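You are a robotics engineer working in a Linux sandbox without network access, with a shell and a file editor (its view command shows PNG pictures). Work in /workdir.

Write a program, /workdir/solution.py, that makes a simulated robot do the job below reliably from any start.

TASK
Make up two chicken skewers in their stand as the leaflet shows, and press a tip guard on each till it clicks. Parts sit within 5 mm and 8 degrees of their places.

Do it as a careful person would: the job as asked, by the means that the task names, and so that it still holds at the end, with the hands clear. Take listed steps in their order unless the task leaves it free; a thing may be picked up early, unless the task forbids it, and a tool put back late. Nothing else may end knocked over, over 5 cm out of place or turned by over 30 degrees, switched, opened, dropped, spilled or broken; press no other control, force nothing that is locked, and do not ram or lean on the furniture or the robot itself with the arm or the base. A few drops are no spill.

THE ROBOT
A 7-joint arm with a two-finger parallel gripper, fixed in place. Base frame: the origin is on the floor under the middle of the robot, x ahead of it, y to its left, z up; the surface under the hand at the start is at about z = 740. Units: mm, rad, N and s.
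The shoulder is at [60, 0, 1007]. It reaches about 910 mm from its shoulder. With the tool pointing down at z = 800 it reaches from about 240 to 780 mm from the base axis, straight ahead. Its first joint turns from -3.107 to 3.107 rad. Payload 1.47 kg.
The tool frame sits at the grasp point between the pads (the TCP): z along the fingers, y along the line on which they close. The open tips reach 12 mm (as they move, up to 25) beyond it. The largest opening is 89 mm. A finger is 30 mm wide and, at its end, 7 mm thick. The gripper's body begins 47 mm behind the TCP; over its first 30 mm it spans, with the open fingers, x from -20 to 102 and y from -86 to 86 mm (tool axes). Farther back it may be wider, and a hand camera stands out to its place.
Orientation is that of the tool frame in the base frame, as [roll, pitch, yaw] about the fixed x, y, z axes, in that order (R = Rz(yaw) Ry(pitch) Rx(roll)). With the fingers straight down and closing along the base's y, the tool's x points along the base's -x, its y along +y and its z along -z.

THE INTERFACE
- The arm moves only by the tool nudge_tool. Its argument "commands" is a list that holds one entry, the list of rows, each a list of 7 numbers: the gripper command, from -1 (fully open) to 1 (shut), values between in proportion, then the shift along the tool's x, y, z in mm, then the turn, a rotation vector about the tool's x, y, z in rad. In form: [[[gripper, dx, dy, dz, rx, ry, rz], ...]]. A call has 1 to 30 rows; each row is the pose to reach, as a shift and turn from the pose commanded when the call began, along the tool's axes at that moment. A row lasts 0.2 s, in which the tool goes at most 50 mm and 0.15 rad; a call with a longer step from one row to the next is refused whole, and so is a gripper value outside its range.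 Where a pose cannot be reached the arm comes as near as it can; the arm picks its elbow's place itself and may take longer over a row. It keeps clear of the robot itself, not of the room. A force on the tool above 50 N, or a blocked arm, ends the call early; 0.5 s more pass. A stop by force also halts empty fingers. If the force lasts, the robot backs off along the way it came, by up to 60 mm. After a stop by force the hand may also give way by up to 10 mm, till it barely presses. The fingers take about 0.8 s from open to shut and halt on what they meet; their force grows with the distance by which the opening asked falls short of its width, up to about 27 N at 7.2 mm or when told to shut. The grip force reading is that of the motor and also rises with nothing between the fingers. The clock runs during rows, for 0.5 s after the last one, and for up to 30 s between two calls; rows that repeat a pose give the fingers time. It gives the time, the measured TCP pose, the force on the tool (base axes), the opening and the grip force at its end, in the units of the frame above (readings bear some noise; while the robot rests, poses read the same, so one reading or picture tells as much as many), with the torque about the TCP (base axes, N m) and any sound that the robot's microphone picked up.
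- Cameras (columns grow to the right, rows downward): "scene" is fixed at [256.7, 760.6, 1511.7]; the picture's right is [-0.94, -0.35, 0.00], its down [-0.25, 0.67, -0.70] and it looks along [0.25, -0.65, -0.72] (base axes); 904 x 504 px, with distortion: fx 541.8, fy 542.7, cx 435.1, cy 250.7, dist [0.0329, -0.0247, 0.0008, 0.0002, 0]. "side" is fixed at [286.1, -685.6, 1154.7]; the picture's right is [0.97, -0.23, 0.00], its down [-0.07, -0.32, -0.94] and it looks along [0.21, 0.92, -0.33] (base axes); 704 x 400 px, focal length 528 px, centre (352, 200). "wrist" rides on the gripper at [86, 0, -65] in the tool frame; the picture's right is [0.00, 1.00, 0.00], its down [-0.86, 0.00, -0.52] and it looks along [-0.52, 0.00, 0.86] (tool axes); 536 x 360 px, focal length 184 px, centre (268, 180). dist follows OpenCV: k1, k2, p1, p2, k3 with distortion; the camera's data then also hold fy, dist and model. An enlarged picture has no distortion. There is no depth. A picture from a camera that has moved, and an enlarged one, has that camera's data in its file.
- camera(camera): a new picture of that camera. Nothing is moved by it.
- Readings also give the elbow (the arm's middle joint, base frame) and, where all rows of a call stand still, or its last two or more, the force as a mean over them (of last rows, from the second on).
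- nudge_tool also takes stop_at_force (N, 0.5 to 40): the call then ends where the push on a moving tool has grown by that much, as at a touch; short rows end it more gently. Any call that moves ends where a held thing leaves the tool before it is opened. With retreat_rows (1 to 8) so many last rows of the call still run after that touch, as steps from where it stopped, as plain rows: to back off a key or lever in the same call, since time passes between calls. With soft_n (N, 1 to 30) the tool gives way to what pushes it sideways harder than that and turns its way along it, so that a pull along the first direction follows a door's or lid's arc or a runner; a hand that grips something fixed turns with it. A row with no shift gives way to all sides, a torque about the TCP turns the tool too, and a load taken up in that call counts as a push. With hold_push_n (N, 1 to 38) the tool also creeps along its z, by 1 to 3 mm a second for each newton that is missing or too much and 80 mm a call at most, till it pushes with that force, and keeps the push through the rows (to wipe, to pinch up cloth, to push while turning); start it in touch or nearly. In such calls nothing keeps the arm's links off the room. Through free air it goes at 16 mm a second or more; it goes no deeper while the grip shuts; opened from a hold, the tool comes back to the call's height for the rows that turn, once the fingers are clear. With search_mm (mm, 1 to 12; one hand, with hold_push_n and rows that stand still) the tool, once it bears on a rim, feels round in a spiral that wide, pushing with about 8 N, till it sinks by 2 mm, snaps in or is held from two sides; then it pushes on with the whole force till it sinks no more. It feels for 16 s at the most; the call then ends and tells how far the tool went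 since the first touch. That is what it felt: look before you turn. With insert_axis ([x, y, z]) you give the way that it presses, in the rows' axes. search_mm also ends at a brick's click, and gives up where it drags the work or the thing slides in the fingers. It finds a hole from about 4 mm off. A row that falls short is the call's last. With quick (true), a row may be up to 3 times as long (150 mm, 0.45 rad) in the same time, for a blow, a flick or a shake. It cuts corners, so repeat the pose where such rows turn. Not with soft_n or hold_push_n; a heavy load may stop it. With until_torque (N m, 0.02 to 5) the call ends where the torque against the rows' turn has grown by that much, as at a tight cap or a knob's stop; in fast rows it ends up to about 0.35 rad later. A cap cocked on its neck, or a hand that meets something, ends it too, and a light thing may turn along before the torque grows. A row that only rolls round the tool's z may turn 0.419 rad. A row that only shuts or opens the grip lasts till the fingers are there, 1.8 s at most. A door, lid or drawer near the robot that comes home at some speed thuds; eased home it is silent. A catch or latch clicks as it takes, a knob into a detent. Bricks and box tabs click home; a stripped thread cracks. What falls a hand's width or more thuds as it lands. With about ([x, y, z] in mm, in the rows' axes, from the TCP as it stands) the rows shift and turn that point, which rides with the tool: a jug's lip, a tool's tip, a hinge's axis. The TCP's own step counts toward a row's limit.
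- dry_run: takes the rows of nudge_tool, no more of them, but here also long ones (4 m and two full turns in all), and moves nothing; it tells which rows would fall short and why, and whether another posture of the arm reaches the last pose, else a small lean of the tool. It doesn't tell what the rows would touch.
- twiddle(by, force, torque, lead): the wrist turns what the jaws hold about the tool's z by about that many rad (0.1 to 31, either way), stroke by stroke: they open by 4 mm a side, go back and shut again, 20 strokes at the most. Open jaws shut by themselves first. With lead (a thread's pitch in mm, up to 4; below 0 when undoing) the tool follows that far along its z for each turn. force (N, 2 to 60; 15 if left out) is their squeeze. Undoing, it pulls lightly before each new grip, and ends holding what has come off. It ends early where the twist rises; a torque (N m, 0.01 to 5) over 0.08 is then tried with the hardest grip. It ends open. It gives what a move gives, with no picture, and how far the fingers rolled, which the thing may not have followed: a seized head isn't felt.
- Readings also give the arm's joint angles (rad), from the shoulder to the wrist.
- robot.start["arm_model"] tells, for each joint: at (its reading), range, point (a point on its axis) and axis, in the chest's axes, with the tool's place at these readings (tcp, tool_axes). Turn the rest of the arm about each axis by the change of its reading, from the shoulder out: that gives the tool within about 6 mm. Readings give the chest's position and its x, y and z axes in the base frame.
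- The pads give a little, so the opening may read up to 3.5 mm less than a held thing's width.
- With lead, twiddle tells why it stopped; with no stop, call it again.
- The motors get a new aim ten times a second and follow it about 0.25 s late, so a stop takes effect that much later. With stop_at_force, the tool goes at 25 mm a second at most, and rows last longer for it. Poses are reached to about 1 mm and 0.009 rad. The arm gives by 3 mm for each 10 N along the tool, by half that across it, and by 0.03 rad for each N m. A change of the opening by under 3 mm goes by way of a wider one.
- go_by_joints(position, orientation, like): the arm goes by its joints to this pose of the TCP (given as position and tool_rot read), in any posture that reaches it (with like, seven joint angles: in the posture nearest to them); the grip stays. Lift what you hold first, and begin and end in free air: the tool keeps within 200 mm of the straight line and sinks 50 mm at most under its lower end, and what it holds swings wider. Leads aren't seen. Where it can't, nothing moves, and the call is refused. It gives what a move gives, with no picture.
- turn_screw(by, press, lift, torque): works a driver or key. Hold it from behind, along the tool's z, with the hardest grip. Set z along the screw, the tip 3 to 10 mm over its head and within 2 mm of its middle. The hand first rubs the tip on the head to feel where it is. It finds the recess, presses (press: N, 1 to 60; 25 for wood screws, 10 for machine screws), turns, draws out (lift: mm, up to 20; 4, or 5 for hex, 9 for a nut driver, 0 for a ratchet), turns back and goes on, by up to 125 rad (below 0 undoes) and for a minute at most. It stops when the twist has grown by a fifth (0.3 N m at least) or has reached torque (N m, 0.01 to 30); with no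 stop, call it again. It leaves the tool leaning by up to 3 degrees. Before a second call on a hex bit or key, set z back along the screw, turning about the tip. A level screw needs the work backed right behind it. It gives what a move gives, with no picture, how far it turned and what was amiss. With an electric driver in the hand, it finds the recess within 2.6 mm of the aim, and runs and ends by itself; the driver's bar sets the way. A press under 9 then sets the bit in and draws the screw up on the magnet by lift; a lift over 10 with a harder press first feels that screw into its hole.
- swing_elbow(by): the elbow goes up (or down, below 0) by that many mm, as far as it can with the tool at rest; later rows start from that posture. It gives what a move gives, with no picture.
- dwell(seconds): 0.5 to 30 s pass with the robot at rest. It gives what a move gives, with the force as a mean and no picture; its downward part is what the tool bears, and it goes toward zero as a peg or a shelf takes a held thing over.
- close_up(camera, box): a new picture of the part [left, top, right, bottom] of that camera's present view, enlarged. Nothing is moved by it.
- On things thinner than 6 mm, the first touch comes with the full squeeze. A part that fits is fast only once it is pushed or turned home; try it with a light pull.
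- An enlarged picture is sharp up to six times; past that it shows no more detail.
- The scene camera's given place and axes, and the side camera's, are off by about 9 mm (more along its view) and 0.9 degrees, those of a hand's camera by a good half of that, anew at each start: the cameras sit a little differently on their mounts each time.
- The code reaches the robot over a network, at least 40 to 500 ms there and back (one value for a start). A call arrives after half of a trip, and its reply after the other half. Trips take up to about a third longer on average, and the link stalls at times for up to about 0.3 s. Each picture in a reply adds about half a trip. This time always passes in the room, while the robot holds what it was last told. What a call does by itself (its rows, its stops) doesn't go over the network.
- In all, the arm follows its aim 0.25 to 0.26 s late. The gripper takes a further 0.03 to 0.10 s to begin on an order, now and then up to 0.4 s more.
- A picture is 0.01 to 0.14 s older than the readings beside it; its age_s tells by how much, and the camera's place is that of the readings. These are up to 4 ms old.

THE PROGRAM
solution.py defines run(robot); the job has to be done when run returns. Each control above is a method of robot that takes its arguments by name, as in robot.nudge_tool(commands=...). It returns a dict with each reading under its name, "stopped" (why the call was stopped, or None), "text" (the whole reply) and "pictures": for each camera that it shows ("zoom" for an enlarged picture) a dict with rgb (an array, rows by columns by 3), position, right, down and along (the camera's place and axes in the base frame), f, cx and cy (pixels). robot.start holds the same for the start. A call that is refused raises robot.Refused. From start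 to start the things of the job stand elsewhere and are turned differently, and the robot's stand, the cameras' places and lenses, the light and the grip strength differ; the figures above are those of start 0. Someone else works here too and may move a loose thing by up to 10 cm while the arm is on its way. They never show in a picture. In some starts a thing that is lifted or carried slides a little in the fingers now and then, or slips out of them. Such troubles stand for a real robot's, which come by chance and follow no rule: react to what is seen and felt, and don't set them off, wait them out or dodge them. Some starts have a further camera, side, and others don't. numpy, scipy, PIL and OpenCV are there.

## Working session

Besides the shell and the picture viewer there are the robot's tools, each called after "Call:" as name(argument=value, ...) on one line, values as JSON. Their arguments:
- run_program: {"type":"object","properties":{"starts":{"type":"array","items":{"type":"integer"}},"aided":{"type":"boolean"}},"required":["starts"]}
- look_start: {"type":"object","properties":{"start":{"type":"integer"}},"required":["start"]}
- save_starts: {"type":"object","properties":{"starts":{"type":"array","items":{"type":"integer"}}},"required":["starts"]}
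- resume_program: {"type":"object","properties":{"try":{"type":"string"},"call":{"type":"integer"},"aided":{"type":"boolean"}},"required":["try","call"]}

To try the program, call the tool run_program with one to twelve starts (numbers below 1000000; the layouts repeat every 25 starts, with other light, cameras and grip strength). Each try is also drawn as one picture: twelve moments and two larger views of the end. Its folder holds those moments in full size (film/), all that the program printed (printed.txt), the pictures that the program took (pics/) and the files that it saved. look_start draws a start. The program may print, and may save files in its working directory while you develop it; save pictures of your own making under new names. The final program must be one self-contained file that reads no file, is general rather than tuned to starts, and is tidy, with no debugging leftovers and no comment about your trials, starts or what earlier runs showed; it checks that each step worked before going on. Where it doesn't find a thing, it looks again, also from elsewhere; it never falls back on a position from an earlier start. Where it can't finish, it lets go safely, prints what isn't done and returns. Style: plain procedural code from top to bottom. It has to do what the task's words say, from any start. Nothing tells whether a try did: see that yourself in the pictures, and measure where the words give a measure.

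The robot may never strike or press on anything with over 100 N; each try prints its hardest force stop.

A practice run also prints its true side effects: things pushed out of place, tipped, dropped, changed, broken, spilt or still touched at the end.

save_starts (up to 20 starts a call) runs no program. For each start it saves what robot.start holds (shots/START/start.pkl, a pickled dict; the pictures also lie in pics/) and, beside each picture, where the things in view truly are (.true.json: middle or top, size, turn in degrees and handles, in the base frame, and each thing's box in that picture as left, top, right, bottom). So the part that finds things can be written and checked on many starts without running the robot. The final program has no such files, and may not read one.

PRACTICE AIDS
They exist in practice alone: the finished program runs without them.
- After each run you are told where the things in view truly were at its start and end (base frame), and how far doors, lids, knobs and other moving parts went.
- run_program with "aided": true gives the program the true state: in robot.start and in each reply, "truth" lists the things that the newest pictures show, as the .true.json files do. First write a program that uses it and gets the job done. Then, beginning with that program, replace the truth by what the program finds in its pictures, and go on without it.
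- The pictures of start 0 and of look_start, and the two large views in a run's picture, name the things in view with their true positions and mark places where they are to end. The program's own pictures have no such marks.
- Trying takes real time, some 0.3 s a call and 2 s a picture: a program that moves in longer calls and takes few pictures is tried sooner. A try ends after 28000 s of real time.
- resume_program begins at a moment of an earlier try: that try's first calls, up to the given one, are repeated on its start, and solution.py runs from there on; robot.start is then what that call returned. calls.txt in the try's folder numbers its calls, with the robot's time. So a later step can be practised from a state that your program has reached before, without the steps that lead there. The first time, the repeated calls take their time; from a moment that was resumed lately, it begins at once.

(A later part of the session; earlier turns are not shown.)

```bash
cd /workdir && cat src/00_head.py src/05_shapes.py src/10_fit.py src/20_arm.py
```

```text
"""Makes up two chicken skewers in their stand, as the leaflet shows. Lengths in mm, angles in rad.

The wrist camera finds the fixtures and the loose parts by colour, and measures them by fitting their outlines in
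several views. Each part is then taken, lowered on to its seat by touch, and checked there in new pictures.
A pose is a place and a matrix whose columns are axes. The board's x points away from the robot, its y to the left.
"""
from itertools import product
from types import SimpleNamespace

import cv2
import numpy as np
from scipy.linalg import block_diag
from scipy.spatial.transform import Rotation

UP = np.array([0.0, 0.0, 1.0])
DEGREE = np.pi / 180

# The leaflet's steps: the part for both skewers, and for cubes their turn (degrees) on the left and right one.
RECIPE = [("skewer", None), ("chicken", (-90, -55)), ("pepper", None), ("chicken", (-40, -5)), ("tomato", None),
          ("chicken", (10, 45)), ("guard", None)]

# The fixtures, each in its own axes.
TABLE_TOP = 740.0
BOARD_SIZE = (300, 880, 14)
BOARD_COLOUR = np.float32([0.335, 0.495, 0.39])
BOARD_RESTS = list(product((-93, 42), (-320, -380)))
TRAY_SIZES = ((170, 230), (150, 150))
HOLES = np.array([[0, 45, 34], [0, -45, 34]])
HOLE_DEPTH = 27
RELIEF_SIZE = (900, 1500)

# The parts. A standing skewer's collar and tip are measured from the mouth of its hole.
COLLAR_HEIGHT = 31
TIP_HEIGHT = 165
GUARD_DEPTH = 11
HEIGHT = dict(chicken=24, pepper=18, tomato=25, guard=18, skewer=192)
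WIDTH = dict(chicken=29.1, pepper=25.9, tomato=28.7, guard=15.1, skewer=3.9)
BULK = dict(chicken=(20, 27), pepper=(16, 24), tomato=(17, 27), guard=(11, 19), skewer=(32, 31))  # radius, height
LEANS = dict(chicken=(0, 35, 65, 90, 180), pepper=(0, 35, 65, 90), tomato=(0, 20, 42, 65, 88),
             guard=(0, 40, 90, 130, 180), skewer=(90, 80))  # how they may lie, in degrees from upright

# Grasps: where along a part it is held, how far beyond the TCP, and how the hand may be tilted against it.
GRIP_SPOT = dict(skewer=9)
HOLD_DEPTHS = dict(chicken=(16, 18, 20, 22, 24, 27), pepper=(18, 20, 22, 24, 26), tomato=(15, 17, 19, 21, 22.5),
                   guard=(18, 20, 22, 24, 26), skewer=(16.5, 19, 21))
TILTS = np.array([-57, -45, -30, -15, 0, 10, 18, 25, 32, 38, 45, 55, 65, 78, 89.5, 120, 150]) * DEGREE

# The arm. Its elbow and wrist joints stay bent by at least these angles.
BENT_ELBOW = 0.65
BENT_WRIST = 0.45
FULL_OPENING = 88.6
TRAVEL_HEIGHT = TABLE_TOP + 278

# Seeing: limits for the score of a spotted part, the quality of a fitted outline and the contrast of an edge.
FAINT_SCORE, SURE_SCORE = 0.45, 0.55
FAINT_FIT, GOOD_FIT = 0.12, 0.22
CLEAR_EDGE = 5.0
ON_TABLE = np.eye(6)[[0, 1, 5]]  # the motions of a thing that stays on a level surface
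def lathe(profile, count=36):
    """Points on a body turned about z; the profile lists (radius, z)."""
    angles = np.arange(count) * 2 * np.pi / count
    return np.concatenate([np.column_stack([r * np.cos(angles), r * np.sin(angles), np.full(count, z)])
                           for r, z in profile])


def slab(width, length, levels, corner):
    """Points on an upright block with rounded corners."""
    quarter = lathe([(corner, z) for z in levels], 24).reshape(len(levels), 24, 3)[:, :7].reshape(-1, 3)
    quarter += [width / 2 - corner, length / 2 - corner, 0]
    return np.concatenate([quarter * [x, y, 1] for x in (1, -1) for y in (1, -1)])


def pierced(upper_profile, rings):
    """A piece that is alike at both ends, with rings (radius, z) showing round its hole."""
    body = lathe(upper_profile + [(r, -z) for r, z in upper_profile])
    return [(body, 0, 48)] + [(lathe([(r, end * z)], 18), end, 16) for r, z in rings for end in (1, -1)]


# A shape lists convex parts: their points, the end they are seen from (0: from anywhere), their edge samples.
STAND = [(slab(69.6, 180, [6], 0.1), 0, 120), (slab(40.4, 140.4, [6, 34], 4), 0, 60),
         (slab(40.4, 140.4, [34], 4), 1, 80),
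         *[(hole + lathe([(8.5, 0)]), 1, 30) for hole in HOLES]]
CUBE_RADII = np.array([14.2, 14.0, 14.3, 15.1, 16.1, 16.5, 15.8, 14.7, 14.0, 13.7, 13.9, 14.5,
                       15.5, 16.7, 17.6, 17.4, 16.7, 16.0, 15.4, 15.1, 15.1, 15.2, 15.4, 15.1,
                       14.5, 13.8, 13.6, 13.8, 14.5, 15.6, 17.1, 18.6, 18.9, 17.9, 16.4, 15.1])
SHAPES = dict(
    chicken=pierced([(CUBE_RADII, 8), (0.97 * CUBE_RADII, 10.8), (0.86 * CUBE_RADII, 12)], [(3.5, 10.8)]),
    pepper=pierced([(13, 9)], [(9.5, 9), (3.2, 7.5)]),
    tomato=pierced([(14.5 * np.sqrt(1 - (z / 13.5) ** 2), z) for z in np.linspace(0.9, 12.5, 8)], [(3.35, 11.5)]),
    guard=[(lathe([(7.5, -9), (7.5, 4.8), (3.6, 9)]), 0, 40), (lathe([(7.5, 4.8)]), 1, 20), (lathe([(3.6, 9)]), 1, 8)],
    skewer=[(lathe([(5.8, -96), (6.8, -95), (6.8, -41)], 24), 0, 60), (lathe([(13, -41), (13, -38)], 24), 0, 60),
            (lathe([(1.9, -38), (1.9, 88), (0.6, 96)], 12), 0, 80)])
def turn(vector):
    return Rotation.from_rotvec(vector).as_matrix()


def turn_between(a, b):
    """Rotation vector, in base axes, that takes orientation a to b."""
    return Rotation.from_matrix(b @ a.T).as_rotvec()


def unit(v):
    return v / max(np.linalg.norm(v), 1e-9)


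def distance(a, b):
    """Distance as seen from above."""
    return np.linalg.norm((a - b)[..., :2], axis=-1)


def heading(v):
    return np.arctan2(v[1], v[0])


def wrap(angle, period=2 * np.pi):
    return (angle + period / 2) % period - period / 2


def is_level(axes):
    return abs(axes[2, 2]) > 0.9999


def camera_pose(view):
    """Place and axes of the camera, corrected by what is known of its mount."""
    shift, twist = view["mount"]
    return view["eye"] + view["axes"] @ shift, view["axes"] @ twist


def project(view, points):
    eye, axes = camera_pose(view)
    local = (points - eye) @ axes
    return local[..., :2] / np.maximum(local[..., 2:], 1.0) * view["f"] + view["centre"]


def sample(image, pixels, outside=cv2.BORDER_REPLICATE):
    return cv2.remap(image, pixels.astype(np.float32), None, cv2.INTER_LINEAR, borderMode=outside)


def outline(view, shape, place, axes):
    """Points along the edges that a shape shows in a view: in space, in pixels, and their normals."""
    eye = camera_pose(view)[0]
    loops = []
    for points, facing, count in shape:
        points = place + points @ axes.T
        if facing and facing * axes[:, 2] @ unit(eye - points[0]) < 0.2:
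            continue
        pixels = project(view, points)
        order = cv2.convexHull(pixels.astype(np.float32), returnPoints=False)[:, 0]
        order = np.append(order, order[0])
        sides = np.diff(pixels[order], axis=0)
        lengths = np.hypot(*sides.T) + 1e-9
        normals = sides[:, ::-1] * [1, -1] / lengths[:, None]
        ends = np.cumsum(lengths)
        at = (np.arange(count) + 0.5) * ends[-1] / count
        side = np.searchsorted(ends, at)
        back = ((ends[side] - at) / lengths[side])[:, None]
        spots = back * points[order[side]] + (1 - back) * points[order[side + 1]]
        loops.append((spots, normals[side], facing, normals, np.sum(normals * pixels[order[1:]], 1)))
    spots, normals = (np.concatenate([loop[i] for loop in loops]) for i in (0, 1))
    owner = np.concatenate([np.full(len(loop[0]), -1 if loop[2] else i) for i, loop in enumerate(loops)])
    pixels = project(view, spots)
    seen = np.all((pixels > 2) & (pixels < np.array(view["tone"].shape[1::-1]) - 3), 1)
    for i, (_, _, facing, walls, offsets) in enumerate(loops):
        if not facing:
            seen &= (owner == i) | (owner < 0) | ((pixels @ walls.T - offsets).max(1) > 1)
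    return spots[seen], pixels[seen], normals[seen]


def edge_offsets(view, pixels, normals, reach):
    """Distance along each normal to the likeliest edge within reach (px), and how clear it is."""
    steps = np.arange(-np.ceil(reach) - 2, np.ceil(reach) + 3)
    strips = sample(view["tone"], pixels[:, None] + steps[:, None] * normals[:, None])
    change = np.abs(strips[:, 2:] - strips[:, :-2])
    change[..., 0] = 4 * np.log1p(change[..., 0] / 2)  # glints count less than colour
    slope = np.linalg.norm(change, axis=2)
    before, middle, after = slope[:, :-2], slope[:, 1:-1], slope[:, 2:]
    merit = np.sqrt(middle) * (middle >= before) * (middle >= after) / (1 + (steps[2:-2] / reach) ** 2)
    best = np.arange(len(pixels)), merit.argmax(1)
    bend = np.maximum(2 * middle[best] - before[best] - after[best], 1e-6)
    fraction = np.clip((after[best] - before[best]) / (2 * bend), -0.5, 0.5)
    return steps[2:-2][best[1]] + fraction, middle[best] ** 2 / (middle[best] ** 2 + CLEAR_EDGE ** 2)


def fit(views, shape, place, axes, reaches, free=np.eye(6), mount=None):
    """Move a shape until its edges meet those in the views.

    reaches are the search distances (mm) of the rounds. The rows of free are the motions allowed
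    (shift, turn), each as large as it is likely to be. A mount, if given, is corrected as well.
    Gives the pose and its quality: about 1 if all of the outline lies on clear edges, 0 for a chance match.
    """
    free = np.asarray(free) * [10, 10, 10, 0.5, 0.5, 0.5]
    if mount is not None:
        free = block_diag(free, 5 * np.eye(3), 0.01 * np.eye(3))
    total = np.zeros(len(free))
    for reach in reaches:
        found = []
        for view in views:
            spots, pixels, normals = outline(view, shape, place, axes)
            if len(spots) < 8:
                continue
            eye, frame = camera_pose(view)
            scale = view["f"] / ((spots - eye) @ frame[:, 2])
            offsets, clear = edge_offsets(view, pixels, normals, max(reach * np.median(scale), 1.5))
            lean = np.sum(normals * (pixels - view["centre"]), 1) / view["f"]
            across = np.column_stack([normals, -lean]) @ frame.T
            effect = [across, np.cross(spots - place, across)]
            if mount is not None:
                effect += [-across @ frame, -np.cross(spots - eye, across) @ frame]
            found.append((np.hstack(effect) @ free.T, offsets / scale, clear))
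        if not found:
            return place, axes, 0.0
        effect, gaps, clear = (np.concatenate(column) for column in zip(*found))
        step = np.zeros(len(free))
        for width in (1.0, 0.5, 0.3, 0.2):
            weighted = effect.T * clear / (1 + ((gaps - effect @ step) / (width * reach)) ** 2) ** 2
            step = np.linalg.solve(weighted @ effect + reach ** 2 * np.eye(len(free)),
                                   weighted @ gaps - reach ** 2 * total)
        total += step
        change = step @ free
        place, axes = place + change[:3], turn(change[3:6]) @ axes
        if mount is not None:
            mount[:] = mount[0] + mount[1] @ change[6:9], mount[1] @ turn(change[9:])
    hits = clear * np.exp(-((gaps - effect @ step) / 0.6) ** 2)
    return place, axes, np.sum(hits - 0.2) / len(views) / sum(count for _, facing, count in shape if facing >= 0) / 0.8
def hand_axes(azimuth, tilt):
    """Fingers down, the camera side towards azimuth and lowered by tilt."""
    return turn(azimuth * UP) @ turn([0, tilt, 0]) * [1, -1, -1]


def arm_pose(job, joints):
    """Tool place and axes, and each joint's point and axis, at these joint angles."""
    arm, axes, shift = job.arm, np.eye(3), job.chest
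    points, directions = [], []
    for point, axis, spin in zip(arm["point"], arm["axis"], turn(arm["axis"] * (joints - arm["at"])[:, None])):
        points.append(shift + axes @ point)
        directions.append(axes @ axis)
        axes = axes @ spin
        shift = points[-1] - axes @ point
    return shift + axes @ arm["tcp"], axes @ arm["tool_axes"].T, np.array(points), np.array(directions)


def solve_joints(job, place, axes, near):
    """Joint angles near the given ones that reach a pose well inside their ranges, or None."""
    low, high = job.arm["range"].T + [[0.15], [-0.15]]
    low[[3, 5]] = BENT_ELBOW, BENT_WRIST
    joints = np.clip(near, low, high)
    for round_ in range(50):
        at, facing, points, directions = arm_pose(job, joints)
        error = np.concatenate([(place - at) / 300, turn_between(facing, axes)])
        if round_ > 15 and np.linalg.norm(error) < 1e-3:
            return joints
        effect = np.vstack([np.cross(directions, at - points).T / 300, directions.T])
        free = np.ones(7, bool)
        for _ in range(2):
            usable, step = effect * free, (near - joints) * free * (0.2 if round_ < 15 else 0)
            step += usable.T @ np.linalg.solve(usable @ usable.T + 2e-3 * np.eye(6), error - usable @ step)
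            free &= ~((joints <= low) & (step < 0) | (joints >= high) & (step > 0))
        joints = np.clip(joints + step * min(1, 0.5 / max(np.abs(step).max(), 1e-9)), low, high)
    return None


def postures(job, place, axes):
    """Elbow-up postures that reach a pose, the least twisted first."""
    seeds = [np.array([heading(place - job.shoulder), 0, 0, 1.6, 0, 1.0, roll]) for roll in (-2.5, 0, 2.5)]
    found = [solve_joints(job, place, axes, seed) for seed in seeds]
    return sorted((joints for joints in found if joints is not None and abs(joints[2]) < 0.7),
                  key=lambda joints: np.abs(joints) @ [0, 0, 1, 0, 0.3, 0, 0.05])


def note(job, reply, aim=None, slack=8):
    """Keep a reply's readings and the pose that is now commanded. Tells whether the move ran through."""
    job.reading = reply
    job.place = np.array(reply["position"], float)
    job.axes = Rotation.from_euler("xyz", reply["tool_rot"]).as_matrix()
    job.clicked |= any(sound in str(reply.get("heard")) for sound in ("snap", "click"))
    arrived = (aim is not None and not reply["stopped"] and "out of reach" not in reply["text"]
               and np.linalg.norm(aim[0] - job.place) < slack and np.linalg.norm(turn_between(aim[1], job.axes)) < 0.05)
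    job.aim = aim if arrived else (job.place, job.axes)
    return arrived


def glide(job, place, step=30, axes=None, **options):
    """Move the tool in a straight line, step mm a row, turning it on the way if axes are given."""
    start, facing = job.aim
    axes = facing if axes is None else axes
    motion = np.concatenate([(place - start) @ facing, turn_between(facing, axes) @ facing])
    count = int(np.clip(np.ceil(max(np.linalg.norm(motion[:3]) / step, np.linalg.norm(motion[3:]) / 0.04)), 2, 30))
    grip = float(1 - 2 * job.opening / FULL_OPENING)
    rows = [[grip, *(motion * (row + 1) / count).tolist()] for row in range(count)]
    return note(job, job.robot.nudge_tool(commands=[rows], **options), (place, axes), 2.5 + step / 5)


def set_fingers(job, opening):
    job.opening = opening
    glide(job, job.aim[0], 1)


def swing(job, place, axes, joints):
    """Go to a pose by the joints. Tells whether the tool got there, or gives None if the arm knows no way."""
    try:
        reply = job.robot.go_by_joints(position=place.tolist(), like=joints.tolist(),
                                       orientation=Rotation.from_matrix(axes).as_euler("xyz").tolist())
    except job.robot.Refused:
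        return None
    return note(job, reply, (place, axes))


def swing_high(job, joints):
    """Swing to a raised posture, fingers down, that has the first and last of these joint angles."""
    raised = np.array([joints[0], -0.3, 0, 1.7, 0, 1.75, joints[6]])
    return swing(job, *arm_pose(job, raised)[:2], raised)


def travel(job, place, axes, joints):
    """Go from one high pose to another: directly, else by a raised posture, with the elbow aside or in a line."""
    arrived = swing(job, place, axes, joints)
    if arrived is None:
        swing_high(job, (joints + job.reading["joint angles"]) / 2)
    for aside in np.array([0, 0.5, 1, -0.5, -1]) * -np.sign(joints[0]):
        like = solve_joints(job, place, axes, joints + [aside, 0, -aside, 0, 0, 0, 0]) if arrived is None else None
        if like is not None:
            arrived = swing(job, place, axes, like)
    if arrived is None:
        arrived = swing_high(job, joints) and glide(job, place, 20, axes)
    return bool(arrived)
```

```bash
cd /workdir && cat src/35_relief.py src/40_spot.py src/45_pose.py src/50_find.py
```

```text
def disc(size):
    return cv2.getStructuringElement(cv2.MORPH_ELLIPSE, (size, size))


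def relief_cells(job, points):
    """Column and row of points in the height map, a 1 mm grid in the board's axes."""
    cells = (points[..., :2] - job.board[0][:2]) @ job.board[1][:2, :2] + np.array(RELIEF_SIZE) / 2 + 0.5
    return np.clip(cells.astype(np.int32), 0, np.int32(RELIEF_SIZE) - 1)


def height_above(job, relief, points):
    cells = relief_cells(job, points)
    return points[..., 2] - relief[cells[..., 1], cells[..., 0]]


def raise_relief(job, relief, points):
    """Add a convex body to the height map."""
    layer = cv2.fillConvexPoly(np.zeros_like(relief), cv2.convexHull(relief_cells(job, points)), points[:, 2].max())
    np.maximum(relief, layer, out=relief)


def fixed_relief(job):
    """Height map of the table, the leaflet, the board with its rests, the stand, the trays and the arm's foot."""
    place, axes = job.board
    x, y = np.meshgrid(*[np.arange(side) - side / 2 for side in RELIEF_SIZE])
    leaflet, wall = np.clip((x - 180) * 1.4, 0, 275) * (np.abs(y) < 260), 900 * (x > 400)
    relief = np.float32(place[2] - BOARD_SIZE[2] + leaflet + wall)
    bodies = [(job.board, slab(*BOARD_SIZE[:2], [0], 1))] + [(job.stand, part[0]) for part in STAND[:2]]
    bodies += [(job.board, slab(12, 28, [19], 1) + [*rest, 0]) for rest in BOARD_RESTS]
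    bodies += [((job.shoulder, np.eye(3)), lathe([(90, 0)]))]
    for (place, axes), points in bodies:
        raise_relief(job, relief, place + points @ axes.T)
    for (place, axes), size in zip(job.trays, TRAY_SIZES):
        for inset, height in ((0, 12), (14, 4)):
            rim = place + slab(*np.subtract(size, inset), [0], 12) @ axes.T
            cv2.fillConvexPoly(relief, cv2.convexHull(relief_cells(job, rim)), place[2] + height)
    return relief


def present_relief(job, without=None):
    """The height map with the standing skewers and the loose parts, save one."""
    relief = job.ground.copy()
    for side, filled in job.filled.items():
        for ring in ((4, TIP_HEIGHT), (19 if filled > COLLAR_HEIGHT else 13, filled)):
            raise_relief(job, relief, hole_place(job, side) + lathe([ring]))
    for thing in job.things:
        if thing is without or thing.score < SURE_SCORE:
            continue
        if thing.pose:
            for points, _, _ in SHAPES[thing.kind]:
                raise_relief(job, relief, thing.pose[0] + points @ thing.pose[1].T)
        else:
            foot = thing.place - height_above(job, job.ground, thing.place) * UP
            raise_relief(job, relief, foot + lathe([BULK[thing.kind]]))
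    return relief
def roundness(grey):
    """How much of a ring of a guard's size shows round each pixel of a 1 mm grid."""
    down, right = np.gradient(cv2.GaussianBlur(np.log(grey + 0.05), (0, 0), 0.8))
    strength = np.hypot(down, right) + 1e-6
    clear = strength ** 2 / (strength ** 2 + 0.006 ** 2) * (strength / cv2.dilate(strength, np.ones((3, 3))))
    total = 0
    for angle in np.arange(24) * np.pi / 12:
        along = np.float32([np.cos(angle), np.sin(angle)])
        match = clear * ((right * along[0] + down * along[1]) / strength) ** 12
        total += np.max([cv2.warpAffine(match, np.column_stack([np.eye(2), -radius * along]), grey.shape[::-1])
                         for radius in (7, 8, 9)], 0)
    return total / 24


def hidden(job, eye, points):
    """Whether the stand or a skewer on it lies between the eye and the points."""
    local = (points - job.stand[0]) @ job.stand[1]
    rays = (eye - points) @ job.stand[1]
    rays /= rays[..., 2:]
    covered = np.all(np.abs(local + rays * (34 - local[..., 2:]))[..., :2] < [20, 70], -1) & (local[..., 2] < 34)
    for side, height in product(job.filled, range(40, 220, 15)):
        covered |= ((distance(local + rays * (height - local[..., 2:]), HOLES[side]) < 26)
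                    & (height > local[..., 2]) & (distance(local, HOLES[side]) > 10))
    return covered


def likeness(job, view, grid):
    """For each kind of part, how much each point of a 1 mm grid looks like its middle (1: typical)."""
    rgb = sample(view["rgb"], project(view, grid))
    smooth = cv2.GaussianBlur(rgb, (0, 0), 1)
    red, green, blue = cv2.split(np.log(smooth * job.gains + 0.005))
    red, blue = red - green, blue - green
    glaring = (smooth.max(2) > 0.96) & (smooth[..., 2] < 0.9) & (blue < -0.12)
    warm = ((red > 0.15) | glaring & (smooth[..., 0] > smooth[..., 1] + 0.01) & (red - blue > 0.2)) & (red < 0.7)
    whole = cv2.morphologyEx(np.uint8(warm), cv2.MORPH_CLOSE, disc(13))
    stout = cv2.dilate(cv2.erode(whole, disc(21)), disc(33)) > 0
    colours = dict(tomato=(red >= 0.7, 0.7), chicken=(warm & (stout | (red + blue > -0.02)), 0.85),
                   skewer=(warm & ~stout & (red + blue < 0.01), 0.6),
                   pepper=(~warm & (glaring | (blue < -0.2)) & (red < 0.03) & (blue < red - 0.02), 0.7))
    scores = {kind: cv2.GaussianBlur(np.float32(mask), (0, 0), 8) / usual for kind, (mask, usual) in colours.items()}
    pale = np.float32((np.abs(red) < 0.15) & (np.abs(blue) < 0.19) & (green > -1.8))
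    return dict(scores, guard=roundness(rgb.mean(2)) * (cv2.GaussianBlur(pale, (0, 0), 2.5) > 0.7) / 0.88)


def well_seen(job, view, target, places):
    """Whether places lie near a view's target, well inside the picture, steeply under it and in the open."""
    rays = view["eye"] - places
    inside = np.all([in_picture(view, places + [x, y, 0]) for x in (-12, 12) for y in (-12, 12)], 0)
    return (inside & (distance(places, target) < 170)
            & (np.linalg.norm(rays[..., :2], axis=-1) < 0.8 * rays[..., 2]) & ~hidden(job, view["eye"], places))


def spot(job, view, target):
    """Kind, rough place and score of all that looks like a loose part round the target."""
    grid = ground_grid(np.append(target[:2], job.board[0][2] + 8), job.board[1], (380, 380), 1)
    found, kept = [], []
    for kind, scores in likeness(job, view, grid).items():
        peaks = (scores > FAINT_SCORE) & (scores == cv2.dilate(scores, np.ones((19, 19))))
        found += [SimpleNamespace(kind=kind, place=place, score=score, pose=None)
                  for place, score in zip(grid[peaks], scores[peaks])]
    for thing in sorted(found, key=lambda thing: 0.5 * (thing.kind == "guard") - thing.score):
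        if all(np.linalg.norm(thing.place - other.place) > (42 if thing.kind == other.kind == "skewer" else 19)
               for other in kept):
            kept.append(thing)
    return [thing for thing in kept if on_worktop(job, thing.place) and well_seen(job, view, target, thing.place)]


def on_worktop(job, place):
    """Whether a place lies on or close by the board, and not on the leaflet behind it."""
    x, y, _ = (place - job.board[0]) @ job.board[1]
    return -188 < x < (190 if abs(y) < 290 else 280) and abs(y) < 520

def vote_middles(job, views, kind, near):
    """The points round near that look most like such a part's middle in all views: upright at rest, and at all."""
    grid = ground_grid(near, np.eye(3), (100, 100), 1)
    points = np.concatenate([ground_grid(near + z * UP, np.eye(3), (36, 36), 1) for z in range(-16, 30, 2)])
    votes = 0
    for view in views:
        rays = camera_pose(view)[0] - points
        level = points + rays * (near[2] - points[..., 2:]) / rays[..., 2:]
        votes += sample(likeness(job, view, grid)[kind], (level - grid[0, 0])[..., :2])
    resting = np.abs(height_above(job, job.ground, points) - min(HEIGHT[kind] / 2, 17)) <= 1
    return points.reshape(-1, 3)[[(votes + 9 * resting).argmax(), votes.argmax()]]


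def trial_axes(kind, lean):
    """Orientations from which to start fitting a part that leans by so many degrees."""
    count = max(1, round(np.sin(lean * DEGREE) * dict(skewer=60, tomato=16).get(kind, 10)))
    spins = range(0, 360 if count == 1 else 90, 22) if kind == "chicken" else (0,)
    return [Rotation.from_euler("ZYZ", [360 * step / count, lean, spin], degrees=True).as_matrix()
            for step in range(count) for spin in spins]


def best_fits(views, kind, starts, reaches, count=1, free=np.eye(6)):
    fits = [fit(views, SHAPES[kind], place, axes, reaches, free) for place, axes, *_ in starts]
    return sorted(fits, key=lambda entry: -entry[2])[:count]


def find_pose(job, views, kind, near):
    """Place, axes and quality of the best fit of a part that lies about at near."""
    resting, anywhere = vote_middles(job, views, kind, near)
    found = []
    for lean in LEANS[kind]:
        if kind == "skewer":
            starts = [(anywhere + 68 * axes[:, 2], axes) for axes in trial_axes(kind, lean)]
            starts = best_fits(views, kind, starts, [6, 4, 2], 3)
            starts = [(place + slide * axes[:, 2], axes) for place, axes, _ in starts for slide in range(-16, 17, 4)]
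        else:
            starts = [(anywhere if lean % 180 else resting, axes) for axes in trial_axes(kind, lean)]
            starts = best_fits(views, kind, starts, [3, 3, 2], 2, np.eye(6) if lean % 180 else ON_TABLE)
        if kind == "chicken":
            starts = [(place, axes @ turn([flip, 0, 0]) @ turn(quarter * np.pi / 2 * UP))
                      for place, axes, _ in starts for flip in (0, np.pi) for quarter in range(4)]
        place, axes, quality = best_fits(views, kind, starts, [3, 2, 1.5, 1, 1])[0]
        body = np.concatenate([points for points, _, _ in SHAPES[kind]])
        gap = height_above(job, job.ground, place + body @ axes.T).min()
        found.append((place, axes, quality - 0.04 * max(gap - (6 if kind == "skewer" else 2.5), 0)))
    place, axes, quality = max(found, key=lambda entry: entry[2] + 0.05 * entry[1][2, 2] ** 2)
    gap = height_above(job, job.ground, place) - HEIGHT[kind] / 2
    if abs(axes[2, 2]) > np.cos((12 if kind == "guard" else 5) * DEGREE) and abs(gap) < 3:
        level = turn(np.cross(axes[:, 2], UP) * np.sign(axes[2, 2])) @ axes
        place, axes, _ = fit(views, SHAPES[kind], place - gap * UP, level, [1.5, 1], ON_TABLE)
    return place, axes, quality


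def scan(job, target, offset=0):
    """Look down at a place and bring the list of loose parts there up to date."""
    view = look(job, target, offset, 260)
    if view is None:
        return
    unseen = [thing for thing in job.things if not well_seen(job, view, target, thing.place)]
    for new in spot(job, view, target):
        old = min((thing for thing in job.things if thing.kind == new.kind), default=None,
                  key=lambda thing: distance(thing.place, new.place))
        apart = distance(old.place, new.place) / (2 if new.kind == "skewer" else 1) if old else np.inf
        if apart < 19:
            unseen = [thing for thing in unseen if thing is not old]
        unseen.append(old if apart < 9 and old.pose else new)
    job.things = unseen


def survey(job, round_=0):
    """Look over the whole board and its margins; later rounds look from other places."""
    place, axes = job.board
    offset = turn(2.4 * round_ * UP) @ [90, 0, 0] * (round_ > 0)
    for row, y in enumerate(np.linspace(-430, 430, 6)):
        for x in (-110, 80)[::(-1) ** row]:
            scan(job, place + axes @ [x, y, 8], offset)


def eye_ring(job, target, radii, phase=0.0):
    return [eye_place(job, target + turn((step + phase) * np.pi / 6 * UP) @ [radius, 0, 0])
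            for radius in radii for step in range(12)]


def look_round(job, target, span, count=3, phase=0.0, watch=()):
    """Views of a target from well spread places that have the watched points in clear sight."""
    eyes = eye_ring(job, target, (170, 90), phase)
    eyes = [eye for eye in eyes if not any(hidden(job, eye, point) for point in watch)] or eyes
    chosen = [min(eyes[:len(eyes) // 2 + 1], key=lambda eye: distance(eye, job.place))]
    while len(chosen) < count:
        chosen.append(max(eyes, key=lambda eye: min(min(distance(eye, other) for other in chosen), 290)))
    return [view for view in (look(job, target, eye - target, span) for eye in chosen) if view]


def examine(job, kind, near):
    """Look again for a part listed near a place and measure its pose. Gives the part, or None."""
    eyes = [eye for eye in eye_ring(job, near, (0, 90, 170)) if not hidden(job, eye, near)] or [near]
    for eye in (eyes[0], eyes[len(eyes) // 2]):
        scan(job, near, eye - near)
        close = [thing for thing in job.things if thing.kind == kind and distance(thing.place, near) < 30]
        if close:
            break
    else:
        return None
    thing = min(close, key=lambda thing: distance(thing.place, near))
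    for phase in (0, 0.5)[:1 + (thing.score >= SURE_SCORE)]:
        views = look_round(job, thing.place, 340 if kind == "skewer" else 100, 3, phase, [thing.place])
        if kind == "skewer" and len(views) > 1:
            middle = find_pose(job, views, kind, thing.place)[0]
            views = look_round(job, middle, 200, 3, phase, [thing.place, middle])
        if len(views) > 1:
            place, axes, quality = find_pose(job, views, kind, thing.place)
            if quality > GOOD_FIT * (0.7 if kind == "guard" else 1):
                thing.pose, thing.views, thing.score = (place, axes), views, 1.0
                thing.place = place - (68 * axes[:, 2] if kind == "skewer" else 0)
                return thing
    thing.score, thing.pose = min(thing.score, SURE_SCORE), None
    return None
```

```bash
cd /workdir && cat src/60_plan.py src/70_act.py src/90_run.py
```

```text
def hand_points(width, opening):
    """Points on the hand, and on the room that its fingers sweep between two openings."""
    inner, outer = width / 2, opening / 2
    boxes = [((-15, 15), (inner, outer + 7), (-20, 25.2), 3), ((-11, 11), (outer + 7, outer + 14), (-20, 16), 4),
             ((-21, 21), (outer, outer + 26), (-48, -13), 6), ((-20, 20), (outer + 26, outer + 54), (-80, -33), 7),
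             ((-23, 23), (0, 56), (-75, -45), 7), ((-40, 40), (0, 56), (-160, -75), 8),
             ((-60, -40), (0, 21), (-133, -75), 7), ((40, 70), (0, 12), (-140, -82), 8),
             ((70, 120), (0, 22), (-106, -54), 7)]
    points = []
    for *sides, pitch in boxes:
        block = np.stack(np.meshgrid(*[np.linspace(*side, int(np.ptp(side) / pitch) + 2) for side in sides]), -1)
        surface = np.ones(block.shape[:3], bool)
        surface[1:-1, 1:-1, 1:-1] = False
        points += [block[surface], block[surface] * [1, -1, 1]]
    return np.concatenate(points)


def room_below(job, relief, points, places, axes):
    """How far the hand could still sink from each of the places."""
    return height_above(job, relief, np.asarray(places)[:, None] + points @ axes.T).min(1)


def arm_middles(job, joints):
    """Centres of balls that cover the wrist and the part of the forearm that is clear of the arm's foot."""
    _, axes, points, directions = arm_pose(job, joints)
    forearm = [middle + side * directions[5]
               for middle in np.linspace(points[3], points[5], 8) for side in (-60, 0, 60)]
    return ([middle for middle in forearm if distance(middle, job.shoulder) > 160]
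            + [points[6] - back * axes[:, 2] for back in (30, 65, 100)])


def way_down(job, relief, points, place, axes, lift, hang=0):
    """A posture high up from which the arm gets to a pose, the last lift mm straight down; or None."""
    above = place + lift * UP
    top = max(TRAVEL_HEIGHT + max(hang, -(points @ axes[2]).min()), above[2])
    belly = lathe([(r, -np.sqrt(52 ** 2 - r ** 2)) for r in range(2, 52, 7)])
    for inward in (0, 70, -70, 140):
        high = np.append(place[:2], top) + inward * unit((job.shoulder - place) * [1, 1, 0])
        if inward and room_below(job, relief, points, np.linspace(above, high, 30), axes).min() < 15:
            continue
        for first in postures(job, high, axes):
            joints = first
            for stop in ((high + above) / 2, above, place):
                last, joints = joints, solve_joints(job, stop, axes, joints)
                if joints is None or np.abs(joints - last).max() > 0.9:
                    break
                if room_below(job, relief, belly, arm_middles(job, joints), np.eye(3)).min() < 8:
                    break
            else:
                return SimpleNamespace(high=high, above=above, place=place, axes=axes, joints=first)
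    return None


def failures(job, place, axes):
    """How often the hand, turned about like this, has failed at this place."""
    return sum(distance(place, where) < 15 and np.linalg.norm(turn_between(axes, how)) < 0.4
               for where, how in job.failed)


def release_options(job, reliefs, points, kind, goal, tilt, holds):
    """For each hold, the costs and tool poses with which a part held at this tilt is let go at the goal."""
    square = goal.yaw is not None
    options = [[] for _ in holds]
    for azimuth in (goal.yaw + np.arange(4) * np.pi / 2 if square else np.arange(12) * np.pi / 6):
        axes = hand_axes(azimuth, tilt - goal.lean)
        places = goal.place + GRIP_SPOT.get(kind, 0) * UP - holds @ axes.T
        tight, roomy = (np.maximum(1 - room_below(job, relief, points, places, axes), 0) for relief in reliefs)
        awkward = 0.15 * abs(abs(wrap(azimuth - heading(goal.place - job.shoulder))) - 1.7)
        awkward += 3 * failures(job, goal.place, axes) + 2 * (kind == "skewer" and tilt < 40 * DEGREE)
        for index in np.flatnonzero(tight <= goal.fall):
            cost = 0.08 * tight[index] + min(0.02 * (roomy - tight)[index], 1.5) + awkward
            options[index].append((cost, places[index] + tight[index] * UP, axes))
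    return [sorted(entries, key=lambda entry: entry[0]) for entries in options]


def grasp_options(job, reliefs, points, thing, goal, anyhow):
    """All grasps that leave room for the hand at the part and at the goal, with their costs and releases."""
    kind, (middle, frame) = thing.kind, thing.pose
    frame = np.eye(3) if anyhow and kind == "tomato" else frame
    holds = np.array([[x, 0, z] for x in (0, 4, -4, 8, -8, 11.5, -11.5) for z in HOLD_DEPTHS[kind]], float)
    hold_costs = 0.015 * holds[:, 0] ** 2 + 0.015 * (holds[:, 2] - HOLD_DEPTHS[kind][0]) ** 2
    ends = [frame] if kind in ("skewer", "guard") else [frame, frame * [1, -1, -1]]
    azimuths = np.arange(24) * np.pi / 12 if anyhow or kind != "chicken" else np.arange(4) * np.pi / 2
    zero = job.board[1][:, 0] if is_level(frame) else UP
    options = []
    for tilt in (tilt for tilt in TILTS if -1.1 < tilt - goal.lean < 1.6):
        releases = None
        for end, azimuth in product(ends, azimuths):
            axes = end @ hand_axes(azimuth + (kind != "chicken") * heading(zero @ end), tilt)
            if axes[2, 2] > -0.52 or abs(axes[2, 1]) > 0.65:
                continue
            releases = releases or release_options(job, reliefs, points[1], kind, goal, tilt, holds)
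            usable = np.flatnonzero([len(entries) for entries in releases])
            places = middle + GRIP_SPOT.get(kind, 0) * frame[:, 2] - holds[usable] @ axes.T
            margin = 1.4 if is_level(frame) else 2.5
            tight, roomy = (room_below(job, *pair, places, axes) > margin for pair in zip(reliefs, points))
            cost = 2 * (1 + axes[2, 2]) + 6 * abs(axes[2, 1]) + 0.2 * (end is not frame)
            cost += 3 * failures(job, middle, axes)
            for index, place, spacious in zip(usable[tight], places[tight], roomy[tight]):
                for extra, *release in releases[index]:
                    part_x = release[1] @ axes.T @ frame[:, 0]
                    askew = goal.yaw is not None and abs(wrap(heading(part_x) - goal.yaw)) > 0.5
                    options.append((cost + hold_costs[index] + 1.5 * (not spacious) + extra + 0.7 * askew,
                                    (place, axes), release, spacious))
    return sorted(options, key=lambda entry: entry[0])


def plan_move(job, thing, goal, anyhow=False):
    """The best way that the arm can follow to take a part and let it go at the goal, or None.

    With anyhow, a cube may be taken by its corners, and a tomato without regard to its hole.
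    """
    relief = present_relief(job, thing)
    reliefs = [cv2.dilate(relief, disc(size)) for size in (5, 11)]
    widest = WIDTH[thing.kind] + 8 * (anyhow and thing.kind == "chicken")
    openings = widest + np.array([8, 22 if thing.kind == "skewer" else 14])
    points = [hand_points(WIDTH[thing.kind], opening) for opening in openings]
    hang = HEIGHT[thing.kind] / 2 + GRIP_SPOT.get(thing.kind, 0) + 20
    hopeless = set()
    for cost, grasp, release, spacious in grasp_options(job, reliefs, points, thing, goal, anyhow):
        keys = (0, grasp[1].tobytes()), (1, release[1].tobytes())
        if hopeless.intersection(keys):
            continue
        ways = (way_down(job, reliefs[1], points[1], *grasp, 55),
                way_down(job, reliefs[1], points[1], *release, goal.depth + 25, hang))
        if all(ways):
            return SimpleNamespace(thing=thing, goal=goal, take=ways[0], leave=ways[1], cost=cost,
                                   opening=openings[int(spacious)], release=openings[1])
        hopeless.update(key for key, way in zip(keys, ways) if not way)
    return None


def plan_detour(job, thing):
    """A way to set a part down on a free spot, more upright, from where it can be taken better."""
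    relief = present_relief(job, thing)
    grid = ground_grid(*job.board, RELIEF_SIZE, 1)[:-1, :-1]
    flat = (cv2.morphologyEx(relief, cv2.MORPH_GRADIENT, np.ones((3, 3))) < 1) & (np.abs(relief - grid[..., 2]) < 5)
    merit = np.minimum(cv2.distanceTransform(np.uint8(flat), cv2.DIST_L2, 5), 50 + HEIGHT[thing.kind] / 4)
    merit -= 0.3 * np.maximum(np.abs(distance(grid, job.shoulder) - 480) - 130, 0)
    merit -= 0.3 * np.maximum(200 - distance(grid, job.stand[0]), 0)
    ground = np.append(grid.reshape(-1, 3)[merit.argmax(), :2], relief.flat[merit.argmax()])
    body = np.concatenate([points for points, _, _ in SHAPES[thing.kind]])
    for lean in np.array((90,) if thing.kind == "skewer" else (0, 90, 120)) * DEGREE:
        rise = -(body @ turn([0, lean, 0])[2]).min() - GRIP_SPOT.get(thing.kind, 0)
        goal = SimpleNamespace(place=ground + rise * UP, yaw=None, lean=lean, depth=10, fall=8 if lean else 3)
        plan = plan_move(job, thing, goal) or thing.kind in ("chicken", "tomato") and plan_move(job, thing, goal, True)
        if plan:
            return plan
    return None
def choose_plan(job, kind, goal):
    """Look for parts of a kind, those hemmed in by the stand first, and plan to bring one to the goal."""
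    for round_ in range(4):
        if round_:
            survey(job, round_ - 1)
        plans, measured, checked = [], [], []
        while not any(plan.cost < 3.2 for plan in plans):
            left = [thing for thing in job.things
                    if thing.kind == kind and all(distance(thing.place, place) > 12 for place in checked)]
            if not left:
                break
            near = min(left, key=lambda thing: distance(thing.place, job.stand[0] + 60 * job.stand[1][:, 0])
                       + 1e4 * max(0.75 - thing.score, 0)).place
            checked.append(near)
            thing = examine(job, kind, near)
            if thing:
                checked.append(thing.place)
                measured.append(thing)
                plan = plan_move(job, thing, goal)
                if not plan and distance(thing.place, job.stand[0]) < 150:
                    detour = plan_detour(job, thing)
                    if detour:
                        return detour
                plans += [plan] if plan else []
        if plans:
            return min(plans, key=lambda plan: plan.cost)
        for thing in measured:
            plan = plan_detour(job, thing)
            if plan:
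                return plan
    raise RuntimeError(f"no {kind} was found that the hand can take")


def come_above(job, way):
    """Bring the hand down to just above a place. If it can't get there, it stays high up."""
    if not travel(job, way.high, way.axes, way.joints):
        return False
    for step in (30, 10, 5):
        if glide(job, way.above, step):
            return True
        if job.reading["stopped"]:
            break
    glide(job, way.high)
    return False


def withdraw(job, way):
    """Go back up the way that the hand came down."""
    for _ in range(3):
        if job.place[2] < way.above[2] - 2:
            glide(job, np.append(job.aim[0][:2], way.above[2]), 10)
        if glide(job, way.high, axes=way.axes) or job.place[2] > way.high[2] - 15:
            return
    raise RuntimeError("the hand can't get back up")


def holding(job, kind):
    return job.opening == 0 and WIDTH[kind] * 0.6 < job.reading["finger_gap"] < WIDTH[kind] + 11


def see_held(job, kind, guess, downs=()):
    """Pose of the held part in the tool's frame as a picture shows it, or None if it isn't to be seen near the guess.

    downs are the directions, in the tool's frame, in which its weight may have made it slide.
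    """
    place, axes = job.place + job.axes @ guess[0], job.axes @ guess[1]
    views, across = [snap(job, place, HEIGHT[kind] + 50)], job.axes[:, 1]
    level, plumb = (0.06, 0.3) if downs else (0.15, 0.06)
    free = block_diag([level * np.cross(across, UP), 0.1 * across, plumb * UP], job.axes.T * [[0.03], [0.1], [0.03]])
    starts = [place] + [place + slide * job.axes @ down for down in downs for slide in (3, 6, 9, 12)]
    fits = [fit(views, SHAPES[kind], start, axes, [3, 2, 1.5, 1, 1], free) for start in starts]
    place, axes, quality = max(fits, key=lambda entry: entry[2] + 0.1 * (entry is fits[0]))
    return ((place - job.place) @ job.axes, job.axes.T @ axes) if quality > FAINT_FIT else None


def pick_up(job, plan):
    """Take the planned part and lift it.

    Gives its pose in the tool's frame, as measured on the worktop and as seen in the hand; None if the hand is empty.
    """
    thing, way, held = plan.thing, plan.take, None
    kind, pose = thing.kind, thing.pose
    thing.pose = None
    set_fingers(job, plan.opening)
    if come_above(job, way):
        view = snap(job, pose[0], HEIGHT[kind] + 50)
        free = ON_TABLE if is_level(pose[1]) else np.eye(6)
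        place, axes, _ = fit(thing.views + [view] * 2, SHAPES[kind], *pose, [2, 1.5, 1], free)
        there, _, quality = fit([view], SHAPES[kind], place, axes, [3, 2, 1.5, 1], ON_TABLE)
        grasp = way.place + (place - pose[0]) * [1, 1, 0]
        if quality > FAINT_FIT and distance(there, place) < 2.5:
            glide(job, grasp, 5, stop_at_force=4)
        if np.linalg.norm(job.place - grasp) < 3:
            set_fingers(job, 0)
            gripped = (place - job.place) @ job.axes * [1, 0, 1], job.axes.T @ axes
            seen = holding(job, kind) and see_held(job, kind, gripped)
            if seen:
                held = SimpleNamespace(pose=gripped, seen=seen)
            else:
                set_fingers(job, plan.opening)
        withdraw(job, way)
    if held:
        job.things = [other for other in job.things if distance(other.place, thing.place) > 12]
    else:
        job.failed.append((pose[0], way.axes))
    return held


def line_up(plan, middle, frame):
    """Tool place and axes with which a part, held at this pose in the tool's frame, stands upright on its seat."""
    height, axes = HEIGHT[plan.thing.kind], plan.leave.axes
    upward = frame[:, 2] * np.sign(axes[2] @ frame[:, 2])
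    lean = np.cross(axes @ upward, UP)
    axes = turn(unit(lean) * np.clip(np.linalg.norm(lean) - 1 / height, 0, 0.3)) @ axes
    return plan.goal.place - height / 2 * UP - axes @ (middle - height / 2 * upward), axes


def slide_home(job, plan, held):
    """Lower the held part over the tip or into the hole, feeling round if it meets the rim. Tells if it went in."""
    kind, way = plan.thing.kind, plan.leave
    force, spread = (9, 0.9) if kind == "skewer" else (5, 1.2)
    for attempt in range(10):
        if not holding(job, kind):
            return False
        seen = see_held(job, kind, held.seen, [-plan.take.axes[2], -way.axes[2]]) or held.seen
        seat, axes = line_up(plan, held.pose[0] + seen[0] - held.seen[0], seen[1] @ held.seen[1].T @ held.pose[1])
        seat += turn(2.4 * attempt * UP) @ [spread * np.sqrt(attempt), 0, 0]
        mouth = seat + plan.goal.depth * UP
        if not glide(job, mouth + 6 * UP, 5, axes):
            continue
        glide(job, mouth - 9 * UP, 2, stop_at_force=force)
        if job.place[2] < mouth[2] - 5.5:
            glide(job, np.append(seat[:2], max(seat[2], way.place[2])), 5, stop_at_force=force)
            if job.place[2] < max(mouth[2] - 16, seat[2] + 5):
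                return holding(job, kind)
        glide(job, np.append(job.aim[0][:2], mouth[2] + 10), 5)
    return False


def press_guard(job, plan):
    """Press the held guard down until it clicks, with a fresh grip and more force if it doesn't at once."""
    place = job.place
    for force in (12, 20, 28):
        glide(job, place - (1 + force / 2) * UP, 1, stop_at_force=force)
        if job.clicked:
            return
        set_fingers(job, plan.release)
        glide(job, place, 5)
        set_fingers(job, 0)


def deliver(job, plan, held):
    """Bring the held part to the stand and let it go on its seat. If it won't go there, it stays in the hand."""
    if not come_above(job, plan.leave):
        return
    job.clicked = False
    if slide_home(job, plan, held):
        if plan.thing.kind == "guard":
            press_guard(job, plan)
        set_fingers(job, plan.release)
    withdraw(job, plan.leave)


def set_down(job, way, opening):
    """Put the held part down on the worktop."""
    if come_above(job, way):
        glide(job, way.place, 5, stop_at_force=3)
        set_fingers(job, opening)
        withdraw(job, way)


def is_seated(job, kind, goal):
    """Whether pictures from round the stand show such a part at the goal. They also tell if the stand has moved."""
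    yaws = np.arange(12) * np.pi / 6 if kind == "chicken" else [0]
    for phase in (0, 0.5):
        views = look_round(job, (2 * goal.place + job.stand[0]) / 3, 240, 3, phase, [goal.place])
        starts = [(goal.place, turn(yaw * UP)) for yaw in yaws]
        place, axes, quality = best_fits(views, kind, starts, [6, 4, 3, 2, 1.5, 1])[0]
        follow_stand(job, views)
        if quality > (FAINT_FIT if kind == "skewer" else GOOD_FIT) and abs(place - goal.place)[2] < 5:
            return True
    return False


def next_goal(job, kind, side, yaw):
    """Where the middle of the next part on a side belongs, how deep it goes on, and how far it may slide by itself."""
    if kind == "skewer":
        foot, depth = -HOLE_DEPTH, HOLE_DEPTH
    else:
        foot = TIP_HEIGHT - GUARD_DEPTH if kind == "guard" else job.filled[side]
        depth = TIP_HEIGHT - foot
    return SimpleNamespace(place=hole_place(job, side) + (foot + HEIGHT[kind] / 2) * UP, lean=0, depth=depth,
                           yaw=None if yaw is None else heading(job.stand[1][:, 0]) + yaw * DEGREE,
                           fall=np.clip(depth - HOLE_DEPTH, 0, 32))


def add_part(job, kind, side, yaw):
    """Fetch a part and mount it on one side of the stand, starting over whenever a step doesn't work."""
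    job.failed = []
    for _ in range(10):
        goal = next_goal(job, kind, side, yaw)
        plan = choose_plan(job, kind, goal)
        held = pick_up(job, plan)
        if not held:
            continue
        if holding(job, kind) and plan.goal is goal:
            deliver(job, plan, held)
        elif holding(job, kind):
            set_down(job, plan.leave, plan.release)
        if holding(job, kind):
            job.failed.append((plan.goal.place, plan.leave.axes))
            set_down(job, plan.take, plan.opening)
            if holding(job, kind):
                break
        elif plan.goal is goal and is_seated(job, kind, goal):
            if kind == "guard" and not job.clicked:
                raise RuntimeError("a tip guard is on its tip but did not click")
            job.filled[side] = COLLAR_HEIGHT if kind == "skewer" else TIP_HEIGHT - goal.depth + HEIGHT[kind]
            return
        elif job.opening:
            scan(job, plan.goal.place)
        else:
            survey(job)
    raise RuntimeError(f"the {kind} would not go on")
def begin(robot):
    """What is known at the start: the arm, its readings and the wrist camera in the tool's frame."""
    job = SimpleNamespace(robot=robot, opening=FULL_OPENING, clicked=False, things=[], filled={}, failed=[])
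    job.arm = {name: np.array(value, float) for name, value in robot.start["arm_model"].items()}
    job.chest = np.array(robot.start["chest position"], float)
    job.shoulder = job.chest + job.arm["point"][0]
    note(job, robot.start)
    lens = make_view(robot.start["pictures"]["wrist"], [np.zeros(3), np.eye(3)])
    job.lens = dict(lens, eye=(lens["eye"] - job.place) @ job.axes, axes=job.axes.T @ lens["axes"])
    return job


def let_go(job):
    """Lower whatever the hand still holds until it touches, open the fingers and rise clear."""
    if job.opening == 0 and job.reading["finger_gap"] > 2:
        glide(job, np.append(job.place[:2], TABLE_TOP + 28), 5, stop_at_force=3)
        set_fingers(job, job.reading["finger_gap"] + 14)
    glide(job, np.append(job.place[:2], max(job.place[2], TRAVEL_HEIGHT + 60)), 15)


def run(robot):
    job = begin(robot)
    steps = [(kind, side, yaws and yaws[side]) for kind, yaws in RECIPE for side in (0, 1)]
    try:
        find_fixtures(job)
        survey(job)
        while steps:
            add_part(job, *steps[0])
            steps.pop(0)
        print("Both skewers are made up and both tip guards have clicked.")
    except (RuntimeError, robot.Refused) as trouble:
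        print(f"Stopped: {trouble}.")
        print("Not done:", ", ".join(f"{kind} ({('left', 'right')[side]})" for kind, side, _ in steps))
    let_go(job)
```

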